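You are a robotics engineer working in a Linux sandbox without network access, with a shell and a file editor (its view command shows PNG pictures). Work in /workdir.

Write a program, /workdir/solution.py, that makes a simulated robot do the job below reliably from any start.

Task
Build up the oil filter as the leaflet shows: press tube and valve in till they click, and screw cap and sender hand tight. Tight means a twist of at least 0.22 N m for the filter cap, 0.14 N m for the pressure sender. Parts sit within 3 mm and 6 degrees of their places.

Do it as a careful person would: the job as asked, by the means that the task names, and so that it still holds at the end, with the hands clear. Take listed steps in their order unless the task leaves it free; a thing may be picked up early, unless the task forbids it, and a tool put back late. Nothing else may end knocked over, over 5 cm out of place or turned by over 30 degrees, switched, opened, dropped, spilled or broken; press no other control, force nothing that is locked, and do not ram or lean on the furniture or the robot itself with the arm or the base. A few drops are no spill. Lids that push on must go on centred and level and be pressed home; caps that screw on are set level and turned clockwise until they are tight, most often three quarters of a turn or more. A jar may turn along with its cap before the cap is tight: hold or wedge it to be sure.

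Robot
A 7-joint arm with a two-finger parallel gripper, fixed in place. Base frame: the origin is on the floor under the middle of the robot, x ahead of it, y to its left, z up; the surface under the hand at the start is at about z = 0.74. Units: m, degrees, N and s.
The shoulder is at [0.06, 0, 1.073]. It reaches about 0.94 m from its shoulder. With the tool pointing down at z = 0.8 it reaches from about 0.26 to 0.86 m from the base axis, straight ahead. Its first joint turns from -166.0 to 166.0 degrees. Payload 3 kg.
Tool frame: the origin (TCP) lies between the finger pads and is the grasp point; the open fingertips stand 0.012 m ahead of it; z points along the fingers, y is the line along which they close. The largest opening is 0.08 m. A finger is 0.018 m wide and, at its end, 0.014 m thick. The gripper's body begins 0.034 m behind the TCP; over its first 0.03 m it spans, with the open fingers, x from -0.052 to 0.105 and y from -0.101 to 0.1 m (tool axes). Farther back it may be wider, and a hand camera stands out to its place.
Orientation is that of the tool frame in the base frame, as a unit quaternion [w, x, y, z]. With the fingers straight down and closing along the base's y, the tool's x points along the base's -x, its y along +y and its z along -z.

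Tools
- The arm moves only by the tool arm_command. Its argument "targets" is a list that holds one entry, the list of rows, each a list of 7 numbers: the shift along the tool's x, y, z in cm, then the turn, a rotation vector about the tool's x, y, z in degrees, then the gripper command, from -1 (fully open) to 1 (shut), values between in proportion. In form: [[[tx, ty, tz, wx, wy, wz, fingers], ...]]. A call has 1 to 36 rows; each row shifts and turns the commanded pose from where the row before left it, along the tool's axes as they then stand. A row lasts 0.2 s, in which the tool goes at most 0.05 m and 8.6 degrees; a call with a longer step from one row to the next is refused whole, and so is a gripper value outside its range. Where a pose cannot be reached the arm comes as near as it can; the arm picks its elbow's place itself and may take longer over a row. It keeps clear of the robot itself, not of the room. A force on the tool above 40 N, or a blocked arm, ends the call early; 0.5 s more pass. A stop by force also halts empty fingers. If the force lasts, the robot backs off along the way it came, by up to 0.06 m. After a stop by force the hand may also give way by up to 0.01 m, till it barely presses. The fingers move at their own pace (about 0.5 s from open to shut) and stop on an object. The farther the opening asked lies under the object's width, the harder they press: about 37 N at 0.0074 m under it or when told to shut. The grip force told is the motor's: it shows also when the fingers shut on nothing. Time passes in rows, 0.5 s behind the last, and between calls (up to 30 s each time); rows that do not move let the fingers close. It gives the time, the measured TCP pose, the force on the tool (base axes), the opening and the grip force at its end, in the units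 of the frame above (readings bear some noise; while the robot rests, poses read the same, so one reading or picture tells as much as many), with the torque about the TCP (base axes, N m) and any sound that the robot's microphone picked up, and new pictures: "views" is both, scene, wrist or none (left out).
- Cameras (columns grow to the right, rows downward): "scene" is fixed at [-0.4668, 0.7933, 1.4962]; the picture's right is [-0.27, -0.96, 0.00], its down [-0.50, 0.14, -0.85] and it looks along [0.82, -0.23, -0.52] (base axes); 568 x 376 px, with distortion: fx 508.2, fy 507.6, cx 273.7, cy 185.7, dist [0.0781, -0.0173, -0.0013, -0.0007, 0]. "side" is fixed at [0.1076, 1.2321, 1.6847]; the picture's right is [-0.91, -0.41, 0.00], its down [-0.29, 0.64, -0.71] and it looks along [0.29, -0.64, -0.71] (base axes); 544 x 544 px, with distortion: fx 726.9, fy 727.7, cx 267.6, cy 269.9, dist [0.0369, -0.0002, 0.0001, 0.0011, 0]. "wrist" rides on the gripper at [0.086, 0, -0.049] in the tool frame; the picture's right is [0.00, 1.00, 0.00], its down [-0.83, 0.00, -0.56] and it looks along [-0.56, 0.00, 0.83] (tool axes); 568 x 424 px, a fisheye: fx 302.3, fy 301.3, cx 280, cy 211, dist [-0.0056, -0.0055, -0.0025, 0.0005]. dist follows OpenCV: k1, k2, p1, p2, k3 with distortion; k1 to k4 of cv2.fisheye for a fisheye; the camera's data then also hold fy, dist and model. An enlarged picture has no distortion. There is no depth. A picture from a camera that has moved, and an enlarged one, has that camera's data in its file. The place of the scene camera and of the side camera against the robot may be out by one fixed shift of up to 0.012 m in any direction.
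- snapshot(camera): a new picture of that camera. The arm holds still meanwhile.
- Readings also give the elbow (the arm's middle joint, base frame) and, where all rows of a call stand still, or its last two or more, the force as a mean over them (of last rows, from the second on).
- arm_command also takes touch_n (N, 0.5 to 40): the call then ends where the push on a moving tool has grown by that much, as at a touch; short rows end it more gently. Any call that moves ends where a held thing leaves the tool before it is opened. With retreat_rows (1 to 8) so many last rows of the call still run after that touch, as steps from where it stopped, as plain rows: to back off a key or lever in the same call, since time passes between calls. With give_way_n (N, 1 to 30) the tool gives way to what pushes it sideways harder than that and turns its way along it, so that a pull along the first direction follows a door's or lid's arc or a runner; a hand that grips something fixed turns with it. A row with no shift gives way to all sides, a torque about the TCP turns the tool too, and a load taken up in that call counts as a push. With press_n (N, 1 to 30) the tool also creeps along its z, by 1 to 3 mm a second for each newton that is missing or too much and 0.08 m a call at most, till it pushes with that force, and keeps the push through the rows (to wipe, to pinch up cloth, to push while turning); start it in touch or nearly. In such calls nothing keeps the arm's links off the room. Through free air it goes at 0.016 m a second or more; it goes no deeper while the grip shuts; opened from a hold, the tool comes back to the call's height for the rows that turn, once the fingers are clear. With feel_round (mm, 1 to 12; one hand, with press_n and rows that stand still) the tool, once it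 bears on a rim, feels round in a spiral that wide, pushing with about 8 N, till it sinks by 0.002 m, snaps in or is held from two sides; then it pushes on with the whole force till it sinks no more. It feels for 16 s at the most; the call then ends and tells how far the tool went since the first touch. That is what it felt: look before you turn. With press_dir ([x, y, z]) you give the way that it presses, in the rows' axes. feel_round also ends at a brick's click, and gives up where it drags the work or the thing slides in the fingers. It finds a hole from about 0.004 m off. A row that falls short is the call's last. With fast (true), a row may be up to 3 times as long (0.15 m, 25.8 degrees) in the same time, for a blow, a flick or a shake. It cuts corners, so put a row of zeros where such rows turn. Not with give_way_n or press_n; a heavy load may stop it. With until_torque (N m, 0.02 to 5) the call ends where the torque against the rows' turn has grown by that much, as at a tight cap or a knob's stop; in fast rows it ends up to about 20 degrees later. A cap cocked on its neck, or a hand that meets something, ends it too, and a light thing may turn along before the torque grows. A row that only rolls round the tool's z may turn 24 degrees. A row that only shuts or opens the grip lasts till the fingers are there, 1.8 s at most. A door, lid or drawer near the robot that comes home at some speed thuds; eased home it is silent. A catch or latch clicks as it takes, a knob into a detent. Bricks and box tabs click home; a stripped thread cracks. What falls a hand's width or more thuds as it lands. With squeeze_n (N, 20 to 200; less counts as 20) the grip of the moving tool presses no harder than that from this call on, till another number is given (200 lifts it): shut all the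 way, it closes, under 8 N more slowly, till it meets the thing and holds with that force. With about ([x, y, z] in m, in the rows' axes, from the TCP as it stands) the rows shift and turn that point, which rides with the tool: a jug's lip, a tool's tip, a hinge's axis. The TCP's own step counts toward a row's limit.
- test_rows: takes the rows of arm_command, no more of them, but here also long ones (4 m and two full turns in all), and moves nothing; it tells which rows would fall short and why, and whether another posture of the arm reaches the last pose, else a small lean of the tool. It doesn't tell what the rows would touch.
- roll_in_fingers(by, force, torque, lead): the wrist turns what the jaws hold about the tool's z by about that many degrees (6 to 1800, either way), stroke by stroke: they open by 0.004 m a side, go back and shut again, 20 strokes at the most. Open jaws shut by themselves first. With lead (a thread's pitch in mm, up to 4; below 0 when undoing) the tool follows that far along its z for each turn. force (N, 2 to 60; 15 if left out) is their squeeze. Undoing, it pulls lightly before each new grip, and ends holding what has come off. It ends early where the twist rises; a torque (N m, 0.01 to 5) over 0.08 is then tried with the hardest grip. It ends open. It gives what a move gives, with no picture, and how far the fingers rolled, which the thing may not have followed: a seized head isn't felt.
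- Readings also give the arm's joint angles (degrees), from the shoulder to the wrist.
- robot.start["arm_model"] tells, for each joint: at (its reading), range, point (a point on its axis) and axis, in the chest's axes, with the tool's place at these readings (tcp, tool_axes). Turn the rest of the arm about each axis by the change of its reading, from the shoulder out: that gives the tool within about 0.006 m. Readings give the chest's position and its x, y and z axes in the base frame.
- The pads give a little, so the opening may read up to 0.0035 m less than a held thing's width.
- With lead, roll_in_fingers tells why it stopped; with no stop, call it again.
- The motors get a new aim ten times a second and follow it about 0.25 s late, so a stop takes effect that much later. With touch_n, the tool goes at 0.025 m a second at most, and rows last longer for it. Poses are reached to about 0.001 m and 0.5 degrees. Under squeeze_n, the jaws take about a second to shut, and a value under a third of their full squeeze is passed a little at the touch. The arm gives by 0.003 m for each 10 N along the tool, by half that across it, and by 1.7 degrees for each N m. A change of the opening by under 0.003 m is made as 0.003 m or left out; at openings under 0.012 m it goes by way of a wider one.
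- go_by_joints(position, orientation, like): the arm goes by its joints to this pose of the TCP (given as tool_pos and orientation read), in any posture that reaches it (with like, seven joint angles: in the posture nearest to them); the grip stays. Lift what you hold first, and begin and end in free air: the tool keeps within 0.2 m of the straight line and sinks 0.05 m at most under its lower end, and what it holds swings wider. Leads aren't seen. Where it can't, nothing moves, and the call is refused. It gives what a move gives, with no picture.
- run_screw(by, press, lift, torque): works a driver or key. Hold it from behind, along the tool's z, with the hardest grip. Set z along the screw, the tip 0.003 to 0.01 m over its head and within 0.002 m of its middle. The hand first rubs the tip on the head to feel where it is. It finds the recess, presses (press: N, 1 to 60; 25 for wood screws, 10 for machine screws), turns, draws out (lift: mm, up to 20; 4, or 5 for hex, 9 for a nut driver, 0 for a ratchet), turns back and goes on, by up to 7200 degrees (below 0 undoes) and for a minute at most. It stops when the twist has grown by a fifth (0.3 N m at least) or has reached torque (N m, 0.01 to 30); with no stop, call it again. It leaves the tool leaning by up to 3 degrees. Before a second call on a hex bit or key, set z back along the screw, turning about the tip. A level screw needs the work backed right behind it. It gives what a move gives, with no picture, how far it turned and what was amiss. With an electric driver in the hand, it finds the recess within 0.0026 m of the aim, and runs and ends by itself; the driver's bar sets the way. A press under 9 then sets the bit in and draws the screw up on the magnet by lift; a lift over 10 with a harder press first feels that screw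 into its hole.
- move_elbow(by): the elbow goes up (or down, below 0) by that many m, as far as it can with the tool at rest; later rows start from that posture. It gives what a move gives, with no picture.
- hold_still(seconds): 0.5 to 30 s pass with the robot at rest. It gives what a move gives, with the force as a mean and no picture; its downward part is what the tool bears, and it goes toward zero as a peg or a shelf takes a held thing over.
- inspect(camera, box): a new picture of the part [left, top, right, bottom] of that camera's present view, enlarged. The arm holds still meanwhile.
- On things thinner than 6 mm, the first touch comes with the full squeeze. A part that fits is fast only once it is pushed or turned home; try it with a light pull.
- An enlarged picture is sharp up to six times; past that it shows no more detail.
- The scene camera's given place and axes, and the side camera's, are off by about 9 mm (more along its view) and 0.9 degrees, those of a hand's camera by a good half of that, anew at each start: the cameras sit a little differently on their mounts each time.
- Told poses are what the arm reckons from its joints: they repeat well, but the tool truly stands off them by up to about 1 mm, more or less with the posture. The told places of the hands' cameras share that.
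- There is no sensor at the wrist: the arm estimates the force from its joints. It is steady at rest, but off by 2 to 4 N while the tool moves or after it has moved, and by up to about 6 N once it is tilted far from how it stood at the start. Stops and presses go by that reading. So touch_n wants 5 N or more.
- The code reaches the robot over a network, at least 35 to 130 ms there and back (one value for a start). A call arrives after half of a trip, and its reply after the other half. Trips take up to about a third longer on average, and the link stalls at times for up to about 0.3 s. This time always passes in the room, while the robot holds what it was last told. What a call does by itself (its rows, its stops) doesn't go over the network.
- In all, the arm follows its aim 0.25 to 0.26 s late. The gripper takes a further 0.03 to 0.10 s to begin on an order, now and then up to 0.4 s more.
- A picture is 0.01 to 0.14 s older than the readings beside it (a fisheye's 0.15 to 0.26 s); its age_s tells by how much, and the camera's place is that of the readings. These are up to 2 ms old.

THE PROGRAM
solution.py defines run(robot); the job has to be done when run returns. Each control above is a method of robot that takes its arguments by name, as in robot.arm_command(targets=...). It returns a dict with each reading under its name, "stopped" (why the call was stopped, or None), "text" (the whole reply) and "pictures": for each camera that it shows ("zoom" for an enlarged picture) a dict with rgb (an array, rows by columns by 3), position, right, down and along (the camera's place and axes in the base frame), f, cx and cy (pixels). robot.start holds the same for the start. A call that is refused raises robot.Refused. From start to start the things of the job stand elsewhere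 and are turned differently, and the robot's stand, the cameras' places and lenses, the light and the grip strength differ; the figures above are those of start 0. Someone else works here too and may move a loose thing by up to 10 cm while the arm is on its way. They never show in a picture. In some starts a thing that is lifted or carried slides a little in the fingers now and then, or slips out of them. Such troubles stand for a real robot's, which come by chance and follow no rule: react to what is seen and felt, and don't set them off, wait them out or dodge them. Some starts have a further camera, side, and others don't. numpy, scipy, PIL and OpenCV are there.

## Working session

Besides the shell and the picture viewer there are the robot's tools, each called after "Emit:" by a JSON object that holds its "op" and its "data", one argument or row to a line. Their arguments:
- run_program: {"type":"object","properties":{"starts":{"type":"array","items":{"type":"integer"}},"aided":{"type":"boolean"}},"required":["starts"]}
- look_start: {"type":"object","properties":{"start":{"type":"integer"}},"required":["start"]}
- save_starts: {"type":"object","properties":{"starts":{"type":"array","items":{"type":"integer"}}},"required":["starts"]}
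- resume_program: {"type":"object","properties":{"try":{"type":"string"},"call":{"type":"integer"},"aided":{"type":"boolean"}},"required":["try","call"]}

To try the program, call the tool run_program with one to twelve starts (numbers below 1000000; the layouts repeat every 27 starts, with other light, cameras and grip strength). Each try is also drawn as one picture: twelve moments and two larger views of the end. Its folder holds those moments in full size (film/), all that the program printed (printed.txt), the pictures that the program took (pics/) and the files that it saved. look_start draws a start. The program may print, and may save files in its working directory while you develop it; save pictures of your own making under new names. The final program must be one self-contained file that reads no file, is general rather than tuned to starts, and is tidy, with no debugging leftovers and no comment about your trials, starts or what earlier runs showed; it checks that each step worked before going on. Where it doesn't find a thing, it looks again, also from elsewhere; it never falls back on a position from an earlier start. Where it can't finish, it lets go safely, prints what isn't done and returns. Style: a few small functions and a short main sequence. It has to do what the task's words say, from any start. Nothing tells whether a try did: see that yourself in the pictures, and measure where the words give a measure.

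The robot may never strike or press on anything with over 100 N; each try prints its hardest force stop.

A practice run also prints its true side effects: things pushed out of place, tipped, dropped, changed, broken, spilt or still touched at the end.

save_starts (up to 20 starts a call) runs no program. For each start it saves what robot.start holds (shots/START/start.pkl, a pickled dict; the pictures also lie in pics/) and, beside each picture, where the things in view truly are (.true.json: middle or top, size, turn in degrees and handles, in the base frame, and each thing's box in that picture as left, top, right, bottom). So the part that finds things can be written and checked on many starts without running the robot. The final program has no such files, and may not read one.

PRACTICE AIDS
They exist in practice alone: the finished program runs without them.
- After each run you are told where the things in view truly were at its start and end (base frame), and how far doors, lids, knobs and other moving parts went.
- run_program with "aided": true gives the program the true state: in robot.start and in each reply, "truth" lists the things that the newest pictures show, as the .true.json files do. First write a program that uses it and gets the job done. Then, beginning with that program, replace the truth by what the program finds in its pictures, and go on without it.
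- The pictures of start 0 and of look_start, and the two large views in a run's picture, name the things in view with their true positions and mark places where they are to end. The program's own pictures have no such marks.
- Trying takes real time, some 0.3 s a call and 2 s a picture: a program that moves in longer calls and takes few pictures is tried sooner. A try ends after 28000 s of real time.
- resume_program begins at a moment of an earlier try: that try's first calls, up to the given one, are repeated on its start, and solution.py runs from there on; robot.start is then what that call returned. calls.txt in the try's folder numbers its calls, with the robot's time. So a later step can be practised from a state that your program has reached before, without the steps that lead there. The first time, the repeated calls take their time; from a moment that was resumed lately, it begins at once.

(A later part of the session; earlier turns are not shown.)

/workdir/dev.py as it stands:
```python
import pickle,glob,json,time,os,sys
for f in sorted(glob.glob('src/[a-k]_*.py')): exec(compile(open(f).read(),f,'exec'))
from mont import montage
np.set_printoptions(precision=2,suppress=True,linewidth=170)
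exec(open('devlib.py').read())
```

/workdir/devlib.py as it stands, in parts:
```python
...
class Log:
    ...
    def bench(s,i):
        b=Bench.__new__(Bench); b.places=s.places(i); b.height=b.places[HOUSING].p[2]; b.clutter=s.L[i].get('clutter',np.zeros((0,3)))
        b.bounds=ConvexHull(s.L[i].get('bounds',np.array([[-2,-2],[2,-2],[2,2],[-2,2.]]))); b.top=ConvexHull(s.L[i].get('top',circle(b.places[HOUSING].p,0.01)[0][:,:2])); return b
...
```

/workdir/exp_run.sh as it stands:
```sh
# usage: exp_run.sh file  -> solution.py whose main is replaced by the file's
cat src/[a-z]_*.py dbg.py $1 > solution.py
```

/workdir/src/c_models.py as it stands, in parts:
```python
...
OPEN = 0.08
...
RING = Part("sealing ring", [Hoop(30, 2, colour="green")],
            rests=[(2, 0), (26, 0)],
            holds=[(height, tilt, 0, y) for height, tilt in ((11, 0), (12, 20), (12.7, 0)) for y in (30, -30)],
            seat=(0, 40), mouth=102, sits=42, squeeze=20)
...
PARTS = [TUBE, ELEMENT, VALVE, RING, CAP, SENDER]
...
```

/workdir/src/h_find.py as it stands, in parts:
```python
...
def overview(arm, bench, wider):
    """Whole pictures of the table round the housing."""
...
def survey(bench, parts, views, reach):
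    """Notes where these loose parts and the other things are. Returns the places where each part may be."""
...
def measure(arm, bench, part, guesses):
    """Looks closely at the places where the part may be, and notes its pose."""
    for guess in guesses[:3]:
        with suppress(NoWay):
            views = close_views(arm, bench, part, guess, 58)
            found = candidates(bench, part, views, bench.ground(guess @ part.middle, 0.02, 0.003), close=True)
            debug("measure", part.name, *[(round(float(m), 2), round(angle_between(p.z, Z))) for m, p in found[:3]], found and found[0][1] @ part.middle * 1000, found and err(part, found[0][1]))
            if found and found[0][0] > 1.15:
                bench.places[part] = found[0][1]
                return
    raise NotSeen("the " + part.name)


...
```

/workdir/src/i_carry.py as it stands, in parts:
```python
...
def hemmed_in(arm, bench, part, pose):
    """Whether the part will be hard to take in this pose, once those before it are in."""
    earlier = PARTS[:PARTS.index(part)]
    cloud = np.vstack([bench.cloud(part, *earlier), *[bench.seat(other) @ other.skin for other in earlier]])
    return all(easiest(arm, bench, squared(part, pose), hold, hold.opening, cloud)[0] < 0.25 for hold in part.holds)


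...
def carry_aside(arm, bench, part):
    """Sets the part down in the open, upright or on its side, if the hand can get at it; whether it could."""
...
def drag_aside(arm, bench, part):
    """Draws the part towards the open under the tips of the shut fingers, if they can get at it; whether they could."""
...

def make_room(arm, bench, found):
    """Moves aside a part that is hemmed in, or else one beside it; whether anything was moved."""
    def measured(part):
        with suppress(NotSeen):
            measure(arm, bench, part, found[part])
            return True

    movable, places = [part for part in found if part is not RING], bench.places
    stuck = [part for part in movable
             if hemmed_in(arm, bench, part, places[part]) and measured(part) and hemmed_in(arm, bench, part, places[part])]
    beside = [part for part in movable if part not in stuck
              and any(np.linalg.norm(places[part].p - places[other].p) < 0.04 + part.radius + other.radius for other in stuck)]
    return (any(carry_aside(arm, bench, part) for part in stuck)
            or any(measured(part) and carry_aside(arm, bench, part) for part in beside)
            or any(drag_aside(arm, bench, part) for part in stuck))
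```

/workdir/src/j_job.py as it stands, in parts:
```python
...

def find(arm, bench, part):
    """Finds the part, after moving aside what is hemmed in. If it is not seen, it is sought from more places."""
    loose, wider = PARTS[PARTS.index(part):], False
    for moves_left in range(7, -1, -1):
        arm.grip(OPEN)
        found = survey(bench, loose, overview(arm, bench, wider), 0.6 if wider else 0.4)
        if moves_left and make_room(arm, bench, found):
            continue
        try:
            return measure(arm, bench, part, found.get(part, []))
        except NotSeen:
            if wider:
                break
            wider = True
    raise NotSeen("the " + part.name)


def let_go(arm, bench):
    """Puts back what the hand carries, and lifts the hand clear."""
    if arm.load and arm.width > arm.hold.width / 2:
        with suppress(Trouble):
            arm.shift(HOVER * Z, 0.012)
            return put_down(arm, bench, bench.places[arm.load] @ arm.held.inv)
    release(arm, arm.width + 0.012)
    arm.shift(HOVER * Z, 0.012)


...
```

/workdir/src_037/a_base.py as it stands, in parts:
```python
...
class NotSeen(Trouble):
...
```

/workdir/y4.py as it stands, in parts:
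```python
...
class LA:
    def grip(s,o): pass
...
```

View /workdir/v/a.png

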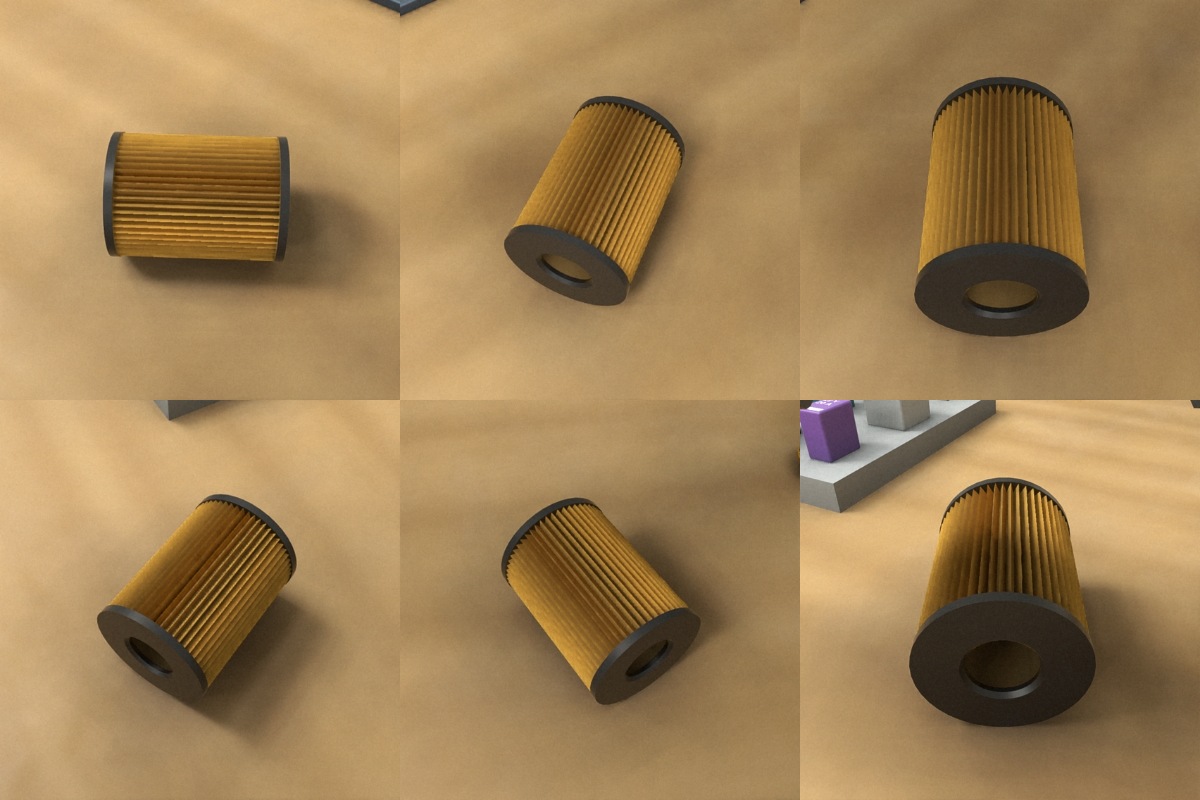

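```bash
cd /workdir && python - <<'E'
s=open('src/h_find.py').read()
s=s.replace('''    """Looks closely at the places where the part may be, and notes its pose."""''','''    """Looks closely at the places where the part may be, and notes its pose; whether it was seen."""''')
s=s.replace('''                bench.places[part] = found[0][1]
                return
    raise NotSeen("the " + part.name)
''','''                bench.places[part] = found[0][1]
                return True
    return False
''')
open('src/h_find.py','w').write(s)

s=open('src/i_carry.py').read()
a=s.index('def make_room')
s=s[:a]+'''def make_room(arm, bench, found):
    """Moves aside a part that is hemmed in, or else one beside it; whether anything was moved."""
    movable, places = [part for part in found if part is not RING], bench.places
    stuck = [part for part in movable if hemmed_in(arm, bench, part, places[part])
             and measure(arm, bench, part, found[part]) and hemmed_in(arm, bench, part, places[part])]
    beside = [part for part in movable if part not in stuck
              and any(np.linalg.norm(places[part].p - places[other].p) < 0.04 + part.radius + other.radius for other in stuck)]
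    return (any(carry_aside(arm, bench, part) for part in stuck)
            or any(measure(arm, bench, part, found[part]) and carry_aside(arm, bench, part) for part in beside)
            or any(drag_aside(arm, bench, part) for part in stuck))
'''
open('src/i_carry.py','w').write(s)

s=open('src/j_job.py').read()
a=s.index('def find(arm'); b=s.index('def let_go')
s=s[:a]+'''def find(arm, bench, part):
    """Finds the part, and moves aside what is hemmed in. If it is not seen, it is sought from more places."""
    loose, wider = PARTS[PARTS.index(part):], False
    for moves_left in range(7, -1, -1):
        arm.grip(OPEN)
        found = survey(bench, loose, overview(arm, bench, wider), 0.6 if wider else 0.4)
        if measure(arm, bench, part, found.get(part, [])):
            if not (moves_left and make_room(arm, bench, found)):
                return
        elif wider:
            break
        else:
            wider = True
    raise NotSeen("the " + part.name)


'''+s[b:]
open('src/j_job.py','w').write(s)
E
cat resume.py; grep -n "inspect" runs/043_start60/calls.txt | sed -n '1,200p' | awk '{print $1,$2}' | tr '\n' ' ' | cut -c1-100; python - <<'E'
for run,pics in (('043_start60',(76,77)),('043_start24',(42,))):
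    C=[l.split() for l in open(f'/workdir/runs/{run}/calls.txt') if 'inspect' in l or 'snapshot' in l]
    print(run,[(p,C[p]) for p in pics])
E
```

```text
# usage: resume.py run picindex firstpart opening [body]  -> solution.py that goes on from the logged bench
exec(open('dev.py').read())
import base64,subprocess
run,i,k,opening=sys.argv[1],int(sys.argv[2]),int(sys.argv[3]),float(sys.argv[4])
L=Log(run); d=L.L[i]; places=dict(d['places']); mount=d['mount']
clutter,bounds=d.get('clutter',np.zeros((0,3))),d.get('bounds',np.array([[-2,-2],[2,-2],[2,2],[-2,2.]]))
if run.startswith('037'):
    src=open('z5.py').read(); exec(src[src.index('def recal'):src.index('if __name__')])
    H,M=recal(L)[:2]; dz=H.p-places['housing'][0]
    places={n:(p+dz,R) for n,(p,R) in places.items()}; places['housing']=(H.p,H.R); mount=(M.p,M.R)
    b=L.bench(i); arm=Arm(FakeRobot(int(run.split('start')[1]))); b0=Bench(arm); b.bounds=b0.bounds
    V=[L.view(j) for j in range(i) if L.L[j]['tag']=='overview'][-3:]
    for v in V: b.widen(v)
    clutter,bounds=map_clutter(b,V),b.bounds.points[b.bounds.vertices]
st=pickle.load(open(f'shots/{int(run.split("start")[1])%27}/start.pkl','rb'))
lens=[x['cam'] for x in L.L if x['cam'].get('model')=='fisheye'][0]; lens=dict(lens); lens['rgb']=np.zeros((424,568,3),np.uint8)+100
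full=cv2.imdecode([x['cam'] for x in L.L if x['cam'].get('model')=='fisheye'][0]['rgb'],1); shape=full.shape; lens.pop('rgb')
blob=base64.b64encode(pickle.dumps(dict(places=places,mount=mount,clutter=clutter.astype('f4'),bounds=bounds,table=d['table'],lens=lens,shape=shape,model=st['arm_model'],chest=st['chest position']))).decode()
body=open(sys.argv[5]).read() if len(sys.argv)>5 else '''
    for part in PARTS[%d:]:
        if not install(arm, bench, part): print('failed', part.name); break
'''%k
open('/tmp/exp.py','w').write(f'''
import base64
S=pickle.loads(base64.b64decode("{blob}"))
def main(robot):
    robot.start['arm_model']=robot.start.get('arm_model') or S['model']; robot.start.setdefault('chest position',S['chest'])
    robot.start['pictures']=dict(wrist=dict(S['lens'],rgb=np.uint8(np.random.rand(*S['shape'])*255)))
    arm=Arm(robot); arm.table=S['table']; arm.mount=Pose(*S['mount']); arm.opening={opening}
    bench=Bench(arm); names={{NAME(k):k for k in [HOUSING,BOARD]+PARTS}}
    bench.places={{names[n]:Pose(*p) for n,p in S['places'].items()}}; bench.height=bench.places[HOUSING].p[2]
    bench.clutter=S['clutter'].astype(float); bench.bounds=ConvexHull(S['bounds'])
{body}
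''')
subprocess.run('sh exp_run.sh /tmp/exp.py',shell=True)
6:6 9.1 8:8 12.4 10:10 17.6 12:12 20.9 14:14 23.1 32:32 81.2 34:34 83.7 36:36 92.0 38:38 94.6 55:55 
043_start60 [(76, ['252', '690.5', 's', 'inspect']), (77, ['255', '695.1', 's', 'snapshot'])]
043_start24 [(42, ['139', '307.9', 's', 'inspect'])]
```

```bash
cd /workdir && wc -l src/*.py dbg.py resume.py && cat resume.py dbg.py
```

```text
  155 src/a_base.py
  140 src/b_shapes.py
  108 src/c_models.py
  254 src/d_view.py
   95 src/f_arm.py
  163 src/g_move.py
  234 src/h_find.py
  169 src/i_carry.py
  283 src/j_job.py
   52 dbg.py
   35 resume.py
 1688 total
# usage: resume.py run picindex firstpart opening [body]  -> solution.py that goes on from the logged bench
exec(open('dev.py').read())
import base64,subprocess
run,i,k,opening=sys.argv[1],int(sys.argv[2]),int(sys.argv[3]),float(sys.argv[4])
L=Log(run); d=L.L[i]; places=dict(d['places']); mount=d['mount']
clutter,bounds=d.get('clutter',np.zeros((0,3))),d.get('bounds',np.array([[-2,-2],[2,-2],[2,2],[-2,2.]]))
if run.startswith('037'):
    src=open('z5.py').read(); exec(src[src.index('def recal'):src.index('if __name__')])
    H,M=recal(L)[:2]; dz=H.p-places['housing'][0]
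    places={n:(p+dz,R) for n,(p,R) in places.items()}; places['housing']=(H.p,H.R); mount=(M.p,M.R)
    b=L.bench(i); arm=Arm(FakeRobot(int(run.split('start')[1]))); b0=Bench(arm); b.bounds=b0.bounds
    V=[L.view(j) for j in range(i) if L.L[j]['tag']=='overview'][-3:]
    for v in V: b.widen(v)
    clutter,bounds=map_clutter(b,V),b.bounds.points[b.bounds.vertices]
st=pickle.load(open(f'shots/{int(run.split("start")[1])%27}/start.pkl','rb'))
lens=[x['cam'] for x in L.L if x['cam'].get('model')=='fisheye'][0]; lens=dict(lens); lens['rgb']=np.zeros((424,568,3),np.uint8)+100
full=cv2.imdecode([x['cam'] for x in L.L if x['cam'].get('model')=='fisheye'][0]['rgb'],1); shape=full.shape; lens.pop('rgb')
blob=base64.b64encode(pickle.dumps(dict(places=places,mount=mount,clutter=clutter.astype('f4'),bounds=bounds,table=d['table'],lens=lens,shape=shape,model=st['arm_model'],chest=st['chest position']))).decode()
body=open(sys.argv[5]).read() if len(sys.argv)>5 else '''
    for part in PARTS[%d:]:
        if not install(arm, bench, part): print('failed', part.name); break
'''%k
open('/tmp/exp.py','w').write(f'''
import base64
S=pickle.loads(base64.b64decode("{blob}"))
def main(robot):
    robot.start['arm_model']=robot.start.get('arm_model') or S['model']; robot.start.setdefault('chest position',S['chest'])
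    robot.start['pictures']=dict(wrist=dict(S['lens'],rgb=np.uint8(np.random.rand(*S['shape'])*255)))
    arm=Arm(robot); arm.table=S['table']; arm.mount=Pose(*S['mount']); arm.opening={opening}
    bench=Bench(arm); names={{NAME(k):k for k in [HOUSING,BOARD]+PARTS}}
    bench.places={{names[n]:Pose(*p) for n,p in S['places'].items()}}; bench.height=bench.places[HOUSING].p[2]
    bench.clutter=S['clutter'].astype(float); bench.bounds=ConvexHull(S['bounds'])
{body}
''')
subprocess.run('sh exp_run.sh /tmp/exp.py',shell=True)


# ---- development logging
import pickle, time, sys
np.set_printoptions(precision=2, suppress=True, linewidth=170)
LOG = []
T0 = time.time()
_look = Arm.look
def _logged(self, at=None, radius=None):
    v = _look(self, at, radius)
    cam = dict(v.lens); cam['rgb'] = cv2.imencode('.png', v.rgb)[1]
    f = sys._getframe(1)
    LOG.append(dict(tag=f.f_code.co_name, by=f.f_back.f_code.co_name, cam=cam, p=v.tool.p, w=v.opening, table=v.table,
                    mount=(self.mount.p, self.mount.R), truth=dict(TRUTH), held=self.load and (self.held.p, self.held.R), load=self.load and self.load.name,
                    clutter=BENCH[0].clutter, bounds=BENCH[0].bounds.points[BENCH[0].bounds.vertices], top=BENCH[0].top.points[BENCH[0].top.vertices], q=self.q,
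                    places={NAME(k): (p.p, p.R) for k, p in BENCH[0].places.items()}))
    debug('  [pic %d %s]' % (len(LOG) - 1, LOG[-1]['tag']), end='')
    return v
Arm.look = _logged
BENCH = []
_init = Bench.__init__
def _binit(self, arm):
    _init(self, arm); BENCH.append(self)
Bench.__init__ = _binit
def NAME(k): return 'housing' if k is HOUSING else 'board' if k is BOARD else k.name
_note = Arm.note
def _noted(self, reply):
    _note(self, reply)
    if reply.get('heard') or 'heard' in reply['text']: debug('  HEARD', reply.get('heard'), 't', reply['t'])
    if reply['stopped'] and 'as much as was asked' not in reply['stopped']: debug('  STOP', reply['stopped'][:110], 't', reply['t'], self.force)
Arm.note = _noted
def debug(*a, end='\n'):
    print(*[round(float(x),3) if isinstance(x,(float,np.floating)) else x for x in a],file=DBG,flush=True,end=end)
DBG=open('debug.txt','w')
TRUTH = {}
def err(part, pose):
    t = TRUTH.get(part.name)
    return '' if t is None else 'ERR %s tilt %.1f/%s' % (((pose @ part.middle - t['centre']) * 1000).round(1), angle_between(pose.z, Z), t.get('tilt'))
class Spy:
    def __init__(self, robot): self.r = robot; self.start = robot.start; self.Refused = robot.Refused
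    def __getattr__(self, name):
        def call(**k):
            reply = getattr(self.r, name)(**k)
            if name in ('inspect', 'snapshot'):
                TRUTH.clear(); TRUTH.update({t['name']: t for t in reply.get('truth') or []})
            return reply
        return call
def run(robot):
    try:
        main(Spy(robot))
    finally:
        pickle.dump(dict(views=LOG), open('log.pkl', 'wb')); debug('time',time.time()-T0)
```

```bash
cd /workdir && cat src/a_base.py src/b_shapes.py src/c_models.py
```

```text
from collections import namedtuple
from contextlib import suppress
from functools import cached_property, lru_cache
from itertools import product
from operator import itemgetter

import cv2
import numpy as np
from scipy import ndimage
from scipy.optimize import least_squares
from scipy.spatial import ConvexHull
from scipy.spatial.transform import Rotation

MM = 0.001
X, Y, Z = np.eye(3)
first = itemgetter(0)


class Trouble(Exception):
    """A step did not work out."""


class NoWay(Trouble):
    """The arm cannot get where it is wanted."""


class NotSeen(Trouble):
    def __init__(self, name):
        super().__init__(name + " was not found")


# ---------------------------------------------------------------- geometry

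def unit(v):
    v = np.asarray(v, float)
    return v / np.linalg.norm(v, axis=-1, keepdims=True)


def turn(axis, degrees):
    return Rotation.from_rotvec(unit(axis) * np.radians(degrees)).as_matrix()


def heading(degrees):
    return np.array([np.cos(np.radians(degrees)), np.sin(np.radians(degrees)), 0.0])


def bearing(v):
    return float(np.degrees(np.arctan2(v[1], v[0])))


def angle_between(a, b):
    return float(np.degrees(np.arccos(np.clip(unit(a) @ unit(b), -1, 1))))


def frame(z, x):
    """The axes whose third is z and whose first is as near to x as can be."""
    z = unit(z)
    x = unit(x - z * (z @ x))
    return np.column_stack([x, np.cross(z, x), z])


class Pose:
    """A place p and axes R; pose @ pose chains them, pose @ points maps points."""

    def __init__(self, p=(0, 0, 0), R=np.eye(3)):
        self.p, self.R = np.array(p, float), np.array(R, float)

    def __matmul__(self, other):
        if isinstance(other, Pose):
            return Pose(self.p + self.R @ other.p, self.R @ other.R)
        return np.asarray(other) @ self.R.T + self.p

    @property
    def inv(self):
        return Pose(-self.R.T @ self.p, self.R.T)

    @property
    def z(self):
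        return self.R[:, 2]

    def shifted(self, by):
        return Pose(self.p + by, self.R)

    def nudged(self, step):
        """Shifted by step[:3] and turned about its own place by the rotation vector step[3:]."""
        return Pose(self.p + step[:3], Rotation.from_rotvec(step[3:]).as_matrix() @ self.R)

    def aimed(self, z):
        """Turned the shortest way till its third axis is z."""
        return Pose(self.p, Rotation.align_vectors([z], [self.z])[0].as_matrix() @ self.R)

    def step_to(self, other):
        return np.r_[other.p - self.p, Rotation.from_matrix(other.R @ self.R.T).as_rotvec()]


def hand_axes(yaw, tilt=0.0):
    """Fingers down with the camera facing along yaw, then tipped forward by tilt."""
    return turn(Z, yaw) @ turn(Y, -tilt) @ np.diag([-1.0, 1.0, -1.0])


# ---------------------------------------------------------------- kinematics

class Kinematics:
    def __init__(self, start):
        model, chest = start["arm_model"], np.array(start["chest position"])
        self.zero = np.radians(model["at"])
        self.low, self.high = np.radians(model["range"]).T
        self.points, self.axes = np.array(model["point"]) + chest, unit(model["axis"])
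        tool_axes = Rotation.from_matrix(np.array(model["tool_axes"]).T).as_matrix()
        self.tool = Pose(np.array(model["tcp"]) + chest, tool_axes)
        self.shoulder = self.points[1]

    def chain(self, q):
        """The tool's pose, and a point and the axis of each joint."""
        turns = Rotation.from_rotvec(self.axes * (q - self.zero)[:, None]).as_matrix()
        link, points, axes = Pose(), [], []
        for point, axis, R in zip(self.points, self.axes, turns):
            points.append(link @ point)
            axes.append(link.R @ axis)
            link = link @ Pose(point - R @ point, R)
        return link @ self.tool, np.array(points), np.array(axes)

    def margin(self, q):
        """Degrees left to the nearest joint limit."""
        return float(np.degrees(np.minimum(q - self.low, self.high - q).min()))

    def solve(self, goal, q, ease=True):
        """Joint angles near q that reach the goal, or None; ease lets them drift off their limits."""
        weights = np.r_[1, 1, 1, 0.3, 0.3, 0.3]
        for i in range(60):
            tool, points, axes = self.chain(q)
            error = tool.step_to(goal) * weights
            if np.linalg.norm(error) < 2e-4 and (i > 14 or not ease):
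                return q
            J = np.vstack([np.cross(axes, tool.p - points).T, axes.T]) * weights[:, None]
            inverse = J.T @ np.linalg.inv(J @ J.T + 1e-4 * np.eye(6))
            step = inverse @ error
            if ease and i < 14:
                push = np.maximum(0, self.low + 0.6 - q) - np.maximum(0, q - self.high + 0.6)
                push[[2, 4]] -= q[[2, 4]] * [0.25, 0.05]
                step += push - inverse @ (J @ push)
            q = np.clip(q + step * min(1, 0.4 / np.abs(step).max()), self.low, self.high)
        return None

    def posture(self, goal):
        """An elbow-up posture for the goal, or None."""
        wrist = goal.p - 0.2 * goal.z - self.shoulder
        if np.linalg.norm(wrist) > 0.8:
            return None
        q = np.radians([bearing(wrist), 15, 0, 115, 0, 50, 0])
        tool = self.chain(q)[0]
        offset = tool.R.T @ goal.aimed(tool.z).R[:, 0]
        middle = (self.low[6] + self.high[6]) / 2
        q[6] = (np.arctan2(offset[1], offset[0]) - middle + np.pi) % (2 * np.pi) - np.pi + middle
        return self.solve(goal, np.clip(q, self.low, self.high))


# ---------------------------------------------------------------- shapes (given in mm, kept in m)

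class Round:
    """A cone or cylinder about an upright axis. rims names the edges worth seeking:
    0 its foot, 1 its top, s its sides, b the mouth of its bore."""

    def __init__(self, z0, z1, r0, r1=None, bore=0.0, at=(0, 0), rims="", colour=None):
        self.z0, self.z1, self.r0, self.bore = z0 * MM, z1 * MM, r0 * MM, bore * MM
        self.r1 = self.r0 if r1 is None else r1 * MM
        self.at, self.rims, self.colour = np.array([*at, 0]) * MM, rims, colour
        self.outline = np.vstack([circle(self.at + self.z0 * Z, self.r0)[0], circle(self.at + self.z1 * Z, self.r1)[0]])

    def distance(self, P):
        """About how far the points lie outside (below 0: inside)."""
        r, z = np.hypot(P[..., 0] - self.at[0], P[..., 1] - self.at[1]), P[..., 2]
        side = r - np.interp(z, [self.z0, self.z1], [self.r0, self.r1])
        if self.bore:
            side = np.maximum(side, self.bore - r)
        return outside(side, np.maximum(self.z0 - z, z - self.z1))

    def edges(self, eye):
        """Points on the edges as seen from the eye, and the edges' directions there."""
        circles = {"0": (self.r0, self.z0), "1": (self.r1, self.z1), "b": (self.bore, self.z1)}
        found = [circle(self.at + z * Z, r) for key, (r, z) in circles.items() if key in self.rims]
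        to_eye = eye - self.at
        slope = (self.r1 - self.r0) / (self.z1 - self.z0)
        cosine = (self.r0 + slope * (to_eye[2] - self.z0)) / np.hypot(*to_eye[:2])
        if "s" in self.rims and abs(cosine) < 1:
            for sign in (-1, 1):
                out = heading(bearing(to_eye) + sign * np.degrees(np.arccos(cosine)))
                found.append(line(self.at + self.z0 * Z + self.r0 * out, self.at + self.z1 * Z + self.r1 * out))
        return found


class Prism:
    """An upright prism on convex corners that run anticlockwise."""

    def __init__(self, z0, z1, corners, rims="", colour=None):
        self.z0, self.z1, self.rims, self.colour = z0 * MM, z1 * MM, rims, colour
        self.corners = np.c_[np.array(corners) * MM, np.zeros(len(corners))]
        self.normals = unit(np.cross(np.roll(self.corners, -1, 0) - self.corners, Z))
        self.offsets = (self.normals * self.corners).sum(1, keepdims=True)
        self.outline = np.vstack([self.corners + self.z0 * Z, self.corners + self.z1 * Z])

    def distance(self, P):
        side = (self.normals @ P.T - self.offsets).max(0)
        return outside(side, np.maximum(self.z0 - P[..., 2], P[..., 2] - self.z1))

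    def edges(self, eye):
        found = []
        for a, b in zip(self.corners, np.roll(self.corners, -1, 0)):
            ends = {"0": (a + self.z0 * Z, b + self.z0 * Z), "1": (a + self.z1 * Z, b + self.z1 * Z),
                    "s": (a + self.z0 * Z, a + self.z1 * Z)}
            found += [line(*ends[key]) for key in self.rims]
        return found


class Hoop:
    """A level ring of round cord that lies on z = 0."""

    def __init__(self, radius, cord, colour):
        self.radius, self.cord, self.colour = radius * MM, cord * MM, colour
        self.outline = Round(0, 2 * cord, radius + cord).outline

    def distance(self, P):
        return np.hypot(np.hypot(P[..., 0], P[..., 1]) - self.radius, P[..., 2] - self.cord) - self.cord

    def edges(self, eye):
        P, T = circle(self.cord * Z, self.radius)
        return [(P + side * self.cord * unit(np.cross(T, eye - P)), T) for side in (-1, 1)]


def outside(side, end):
    return np.hypot(np.maximum(side, 0), np.maximum(end, 0)) + np.minimum(np.maximum(side, end), 0)


def block(x0, x1, y0, y1, z0, z1, **look):
    return Prism(z0, z1, [(x0, y0), (x1, y0), (x1, y1), (x0, y1)], **look)


def hexagon(z0, z1, across_flats, **look):
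    return Prism(z0, z1, [heading(30 + 60 * k)[:2] * across_flats / np.sqrt(3) for k in range(6)], **look)


def circle(centre, radius):
    a = np.linspace(0, 2 * np.pi, int(np.clip(radius / MM * 4, 24, 90)), endpoint=False)
    cos, sin = np.cos(a), np.sin(a)
    return centre + radius * np.array([cos, sin, 0 * a]).T, np.array([-sin, cos, 0 * a]).T


def line(a, b):
    count = int(np.clip(np.linalg.norm(b - a) / (1.5 * MM), 1, 40))
    share = (np.arange(count)[:, None] + 0.5) / count
    return a + share * (b - a), np.tile(unit(b - a), (count, 1))


def lattice(low, high, step):
    return np.stack(np.meshgrid(*[np.arange(a, b, step) for a, b in zip(low, high)], indexing="ij"), -1)


class Shape:
    """A thing made of such pieces."""

    def __init__(self, *pieces):
        self.pieces = pieces
        self.outline = np.vstack([piece.outline for piece in pieces])
        self.middle = (self.outline.min(0) + self.outline.max(0)) / 2
        self.radius = np.linalg.norm(self.outline - self.middle, axis=1).max()

    def distance(self, P):
        return np.min([piece.distance(P) for piece in self.pieces], axis=0)

    def trace(self, P, rays, steps=16):
        """Follows the rays from the points: where each comes nearest to the shape, and how near."""
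        nearest, gap = P, np.full(len(P), np.inf)
        for _ in range(steps):
            d = self.distance(P)
            nearest, gap = np.where(((d < gap) & (gap > 0))[:, None], P, nearest), np.minimum(d, gap)
            P = P + rays * (np.maximum(d, 0) + 0.5 * MM)[:, None]
        return nearest, gap

    def hides(self, P, eye):
        rays = unit(eye - P)
        hidden = np.linalg.norm(np.cross(self.middle - P, rays), axis=1) < self.radius
        if hidden.any():
            hidden[hidden] = self.trace(P[hidden] + 0.8 * MM * rays[hidden], rays[hidden])[1] < -0.05 * MM
        return hidden

    @cached_property
    def skin(self):
        """Points all over the surface."""
        step = max(3 * MM, self.radius / 25)
        P = lattice(self.outline.min(0) - step / 2, self.outline.max(0) + step, step).reshape(-1, 3)
        P = P[np.abs(self.distance(P)) < 0.6 * step]
        for _ in range(2):
            slope = np.column_stack([self.distance(P + e) - self.distance(P - e) for e in np.eye(3) * 1e-4])
            P = P - unit(slope + 1e-12) * self.distance(P)[:, None]
        return np.vstack([P, self.outline])


# ---------------------------------------------------------------- the things of the job

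OPEN = 0.08


class Hold(Pose):
    """The tool's pose on a part, with the part's width between the pads and the opening to come with."""

    def __init__(self, part, pose):
        super().__init__(pose.p, pose.R)
        across = pose.inv @ part.skin - 2 * MM * Z
        self.width = np.ptp(across[(np.abs(across) < [9 * MM, OPEN / 2, 10 * MM]).all(1), 1])
        self.opening = min(OPEN, 1.1 * self.width + 7 * MM)


class Part(Shape):
    """A loose part, with its origin at its lower end. Lengths are given in mm and kept in m.

    rests: the ways it may lie, as the height of its middle and the tilt of its axis, on its side first;
    holds: the ways to hold it for putting it in, as the grip's height on it, the hand's tilt and the grip's x and y;
    seat: where it belongs, as x and z on the housing;
    mouth: how high its lower end is where it begins to go on or in, and sits: how high at the most once it has.
    """

    def __init__(self, name, pieces, rests, holds, seat, mouth, sits, squeeze=200):
        super().__init__(*pieces)
        self.name, self.squeeze = name, squeeze
        self.rests = [Pose(height * MM * Z, turn(Y, tilt)) @ Pose(-self.middle) for height, tilt in rests]
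        self.holds = [Hold(self, Pose(np.array([x, y, height]) * MM, hand_axes(0, tilt))) for height, tilt, x, y in holds]
        self.seat, self.mouth, self.sits = np.array([seat[0], 0, seat[1]]) * MM, mouth * MM, sits * MM
        self.spins = range(0, 60, 10) if any(isinstance(piece, Prism) for piece in pieces) else [0]

    @cached_property
    def spare_holds(self):
        """Holds across it or from end to end that serve only to move it aside."""
        tilts = sorted(np.arange(-180, 1, 22.5), key=lambda tilt: abs(tilt + 90))
        grips = [Pose(self.middle * share, hand_axes(0, tilt) @ turn(Z, side))
                 for share, tilt, side in product((1.4, 1), tilts, (0, 180))]
        if 2 * self.middle[2] < OPEN - 0.012:
            grips += [Pose(self.middle, hand_axes(0, -90) @ turn(Z, side)) for side in (90, -90)]
        poses = [grip @ Pose(-back * MM * Z) for back in (5, 8.5) for grip in grips]
        return [Hold(self, pose) for pose in poses if PALM.distance(pose.inv @ self.skin).min() > 2 * MM]


HOUSING = Shape(block(-61.5, 115, -54.6, 54.6, 0, 6, rims="1", colour="navy"),
                Round(6, 40, 38, bore=25, rims="1", colour="grey"),
                Round(40, 52.3, 27.3, bore=25, rims="1", colour="grey"),
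                Round(52.3, 54, 27.3, 26.2, bore=25, rims="b", colour="grey"),
                Round(6, 34, 25, bore=6.6, rims="b", colour="grey"),
                Round(6, 33.7, 15, bore=5.2, at=(80, 0), rims="1b", colour="grey"),
                block(36, 68, -9, 9, 6, 27, colour="grey"),
                *[Round(6, 28, 3.5, at=42 * heading(rib)[:2], colour="grey") for rib in (-110, -50, 50, 110, 180)],
                *[Round(6, 12, 6, at=bolt, colour="grey") for bolt in product((-50, 104.5), (-43.5, 43.5))])
BOARD = Shape(block(-40, 118, -45, 45, 0, 16, rims="01s"),
              block(-30, 30, 16.2, 21.6, 16, 24, rims="1"), block(-30, 30, -21.6, -16.2, 16, 24, rims="1"),
              Round(15.9, 16.01, 5.3, at=(58, 0), rims="1"), Round(15.9, 16.01, 4.7, at=(98, -24), rims="1"))
TUBE = Part("centre tube",
            [Round(0, 10, 5.5, rims="0s", colour="cream"), Round(10, 72.5, 8.9, bore=4.5, rims="0sb", colour="cream"),
             Round(72.5, 74, 9, 7.7, bore=5.7, rims="1", colour="cream")],
            rests=[(9, 90), (42.5, 0)],
            holds=[(54, 0, 0, 0), (56, 20, 0, 0), (56, -20, 0, 0), (58, 35, 0, 0), (52, -75, 7.5, 0), (54, -55, 8, 0)],
            seat=(0, 26), mouth=34, sits=32)
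ELEMENT = Part("filter element",
               [Round(0, 3, 22.8, bore=10, rims="0", colour="black"), Round(3, 59, 22.4, bore=10, rims="s", colour="amber"),
                Round(59, 62, 22.8, bore=10.5, rims="01s", colour="black")],
               rests=[(22.8, 90), (31, 0)],
               holds=[(54, 0, 0, 0), (54, 20, 0, 0), (54, -20, 0, 0), (54, 35, 0, 0), (42, -70, 2, 0), (48, -50, 3, 0)],
               seat=(0, 36), mouth=100, sits=39, squeeze=20)
VALVE = Part("bypass valve",
             [Round(0, 1, 3.2, 4.1, rims="0", colour="amber"), Round(1, 9.1, 4.1, rims="0s", colour="amber"),
              Round(9.1, 11, 10.9, rims="01s", colour="amber"), Round(11, 18.9, 10.2, colour="cream"),
              Round(18.9, 21.1, 10.6, rims="0s", colour="amber"), Round(21.1, 21.5, 10.6, 10.2, rims="1", colour="amber")],
             rests=[(10.9, 90), (10.75, 0), (9.4, 50), (10.75, 180)],
             holds=[(22, 0, 0, 0), (24, 20, 0, 0), (24, -20, 0, 0), (24, 35, 0, 0), (23, -40, 3, 0), (21, -75, 6, 0),
                    (22.5, -55, 5, 0), (23, -55, 7, 0), (25, 0, 0, 0)],
             seat=(0, 91), mouth=100, sits=95.3)
RING = Part("sealing ring", [Hoop(30, 2, colour="green")],
            rests=[(2, 0), (26, 0)],
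            holds=[(height, tilt, 0, y) for height, tilt in ((11, 0), (12, 20), (12.7, 0)) for y in (30, -30)],
            seat=(0, 40), mouth=102, sits=42, squeeze=20)
CAP = Part("filter cap",
           [Round(0, 8.5, 33.2, bore=28, rims="01s", colour="black"), Round(8.5, 66, 32.3, bore=28, rims="s", colour="black"),
            Round(66, 72, 32.3, 30.5, colour="black"), Round(72, 77, 30.5, 25.8, rims="1", colour="black"),
            hexagon(77, 93, 27, rims="01s", colour="black")],
           rests=[(33, 90), (46.5, 0)],
           holds=[(66, 0, 0, 0), (50, -70, 6, 0), (44, -85, 5, 0), (58, -55, 6, 0), (62, -40, 5, 0)],
           seat=(0, 45), mouth=54, sits=56)
SENDER = Part("pressure sender",
              [Round(0, 9.2, 4.4, rims="s", colour="amber"), hexagon(9.2, 20.2, 24, rims="01s", colour="amber"),
               Round(20.2, 25.2, 10.3, rims="1s", colour="amber"), Round(25.2, 41.6, 9.45, rims="s", colour="blue"),
               Round(41.6, 43, 9.45, 8, rims="1", colour="blue"), Round(43, 49, 6.45, bore=4.3, rims="1sb", colour="blue")],
              rests=[(11, 96), (24.5, 0)],
              holds=[(37.5, -78, 7.5, 0), (39.5, -65, 8.5, 0), (36.5, -86, 7, 0), (41, -35, 0, 0)],
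              seat=(80, 25), mouth=33.7, sits=32.8)
PARTS = [TUBE, ELEMENT, VALVE, RING, CAP, SENDER]

PALM = Shape(block(-19, 19, -101, 101, -45, -34), block(-24, 24, -101, 101, -60, -45), block(-32, 32, -101, 101, -105, -60),
             block(-52, -19, -15, 15, -82, -45), block(74, 114, -14, 14, -82, -41), block(30, 55, -8, 8, -105, -75),
             block(55, 80, -8, 8, -92, -60), block(-27, 27, -88, 0, -140, -108), Round(-270, -105, 48))


@lru_cache(maxsize=None)
def fingers(opening):
    half = opening / 2 / MM
    return Shape(*[block(-9, 9, *sorted([side * (half + a), side * (half + b)]), z0, z1)
                   for side in (-1, 1) for a, b, z0, z1 in ((0, 14, -8, 12), (3, 20, -17, -8), (8, 28, -36, -17))])
```

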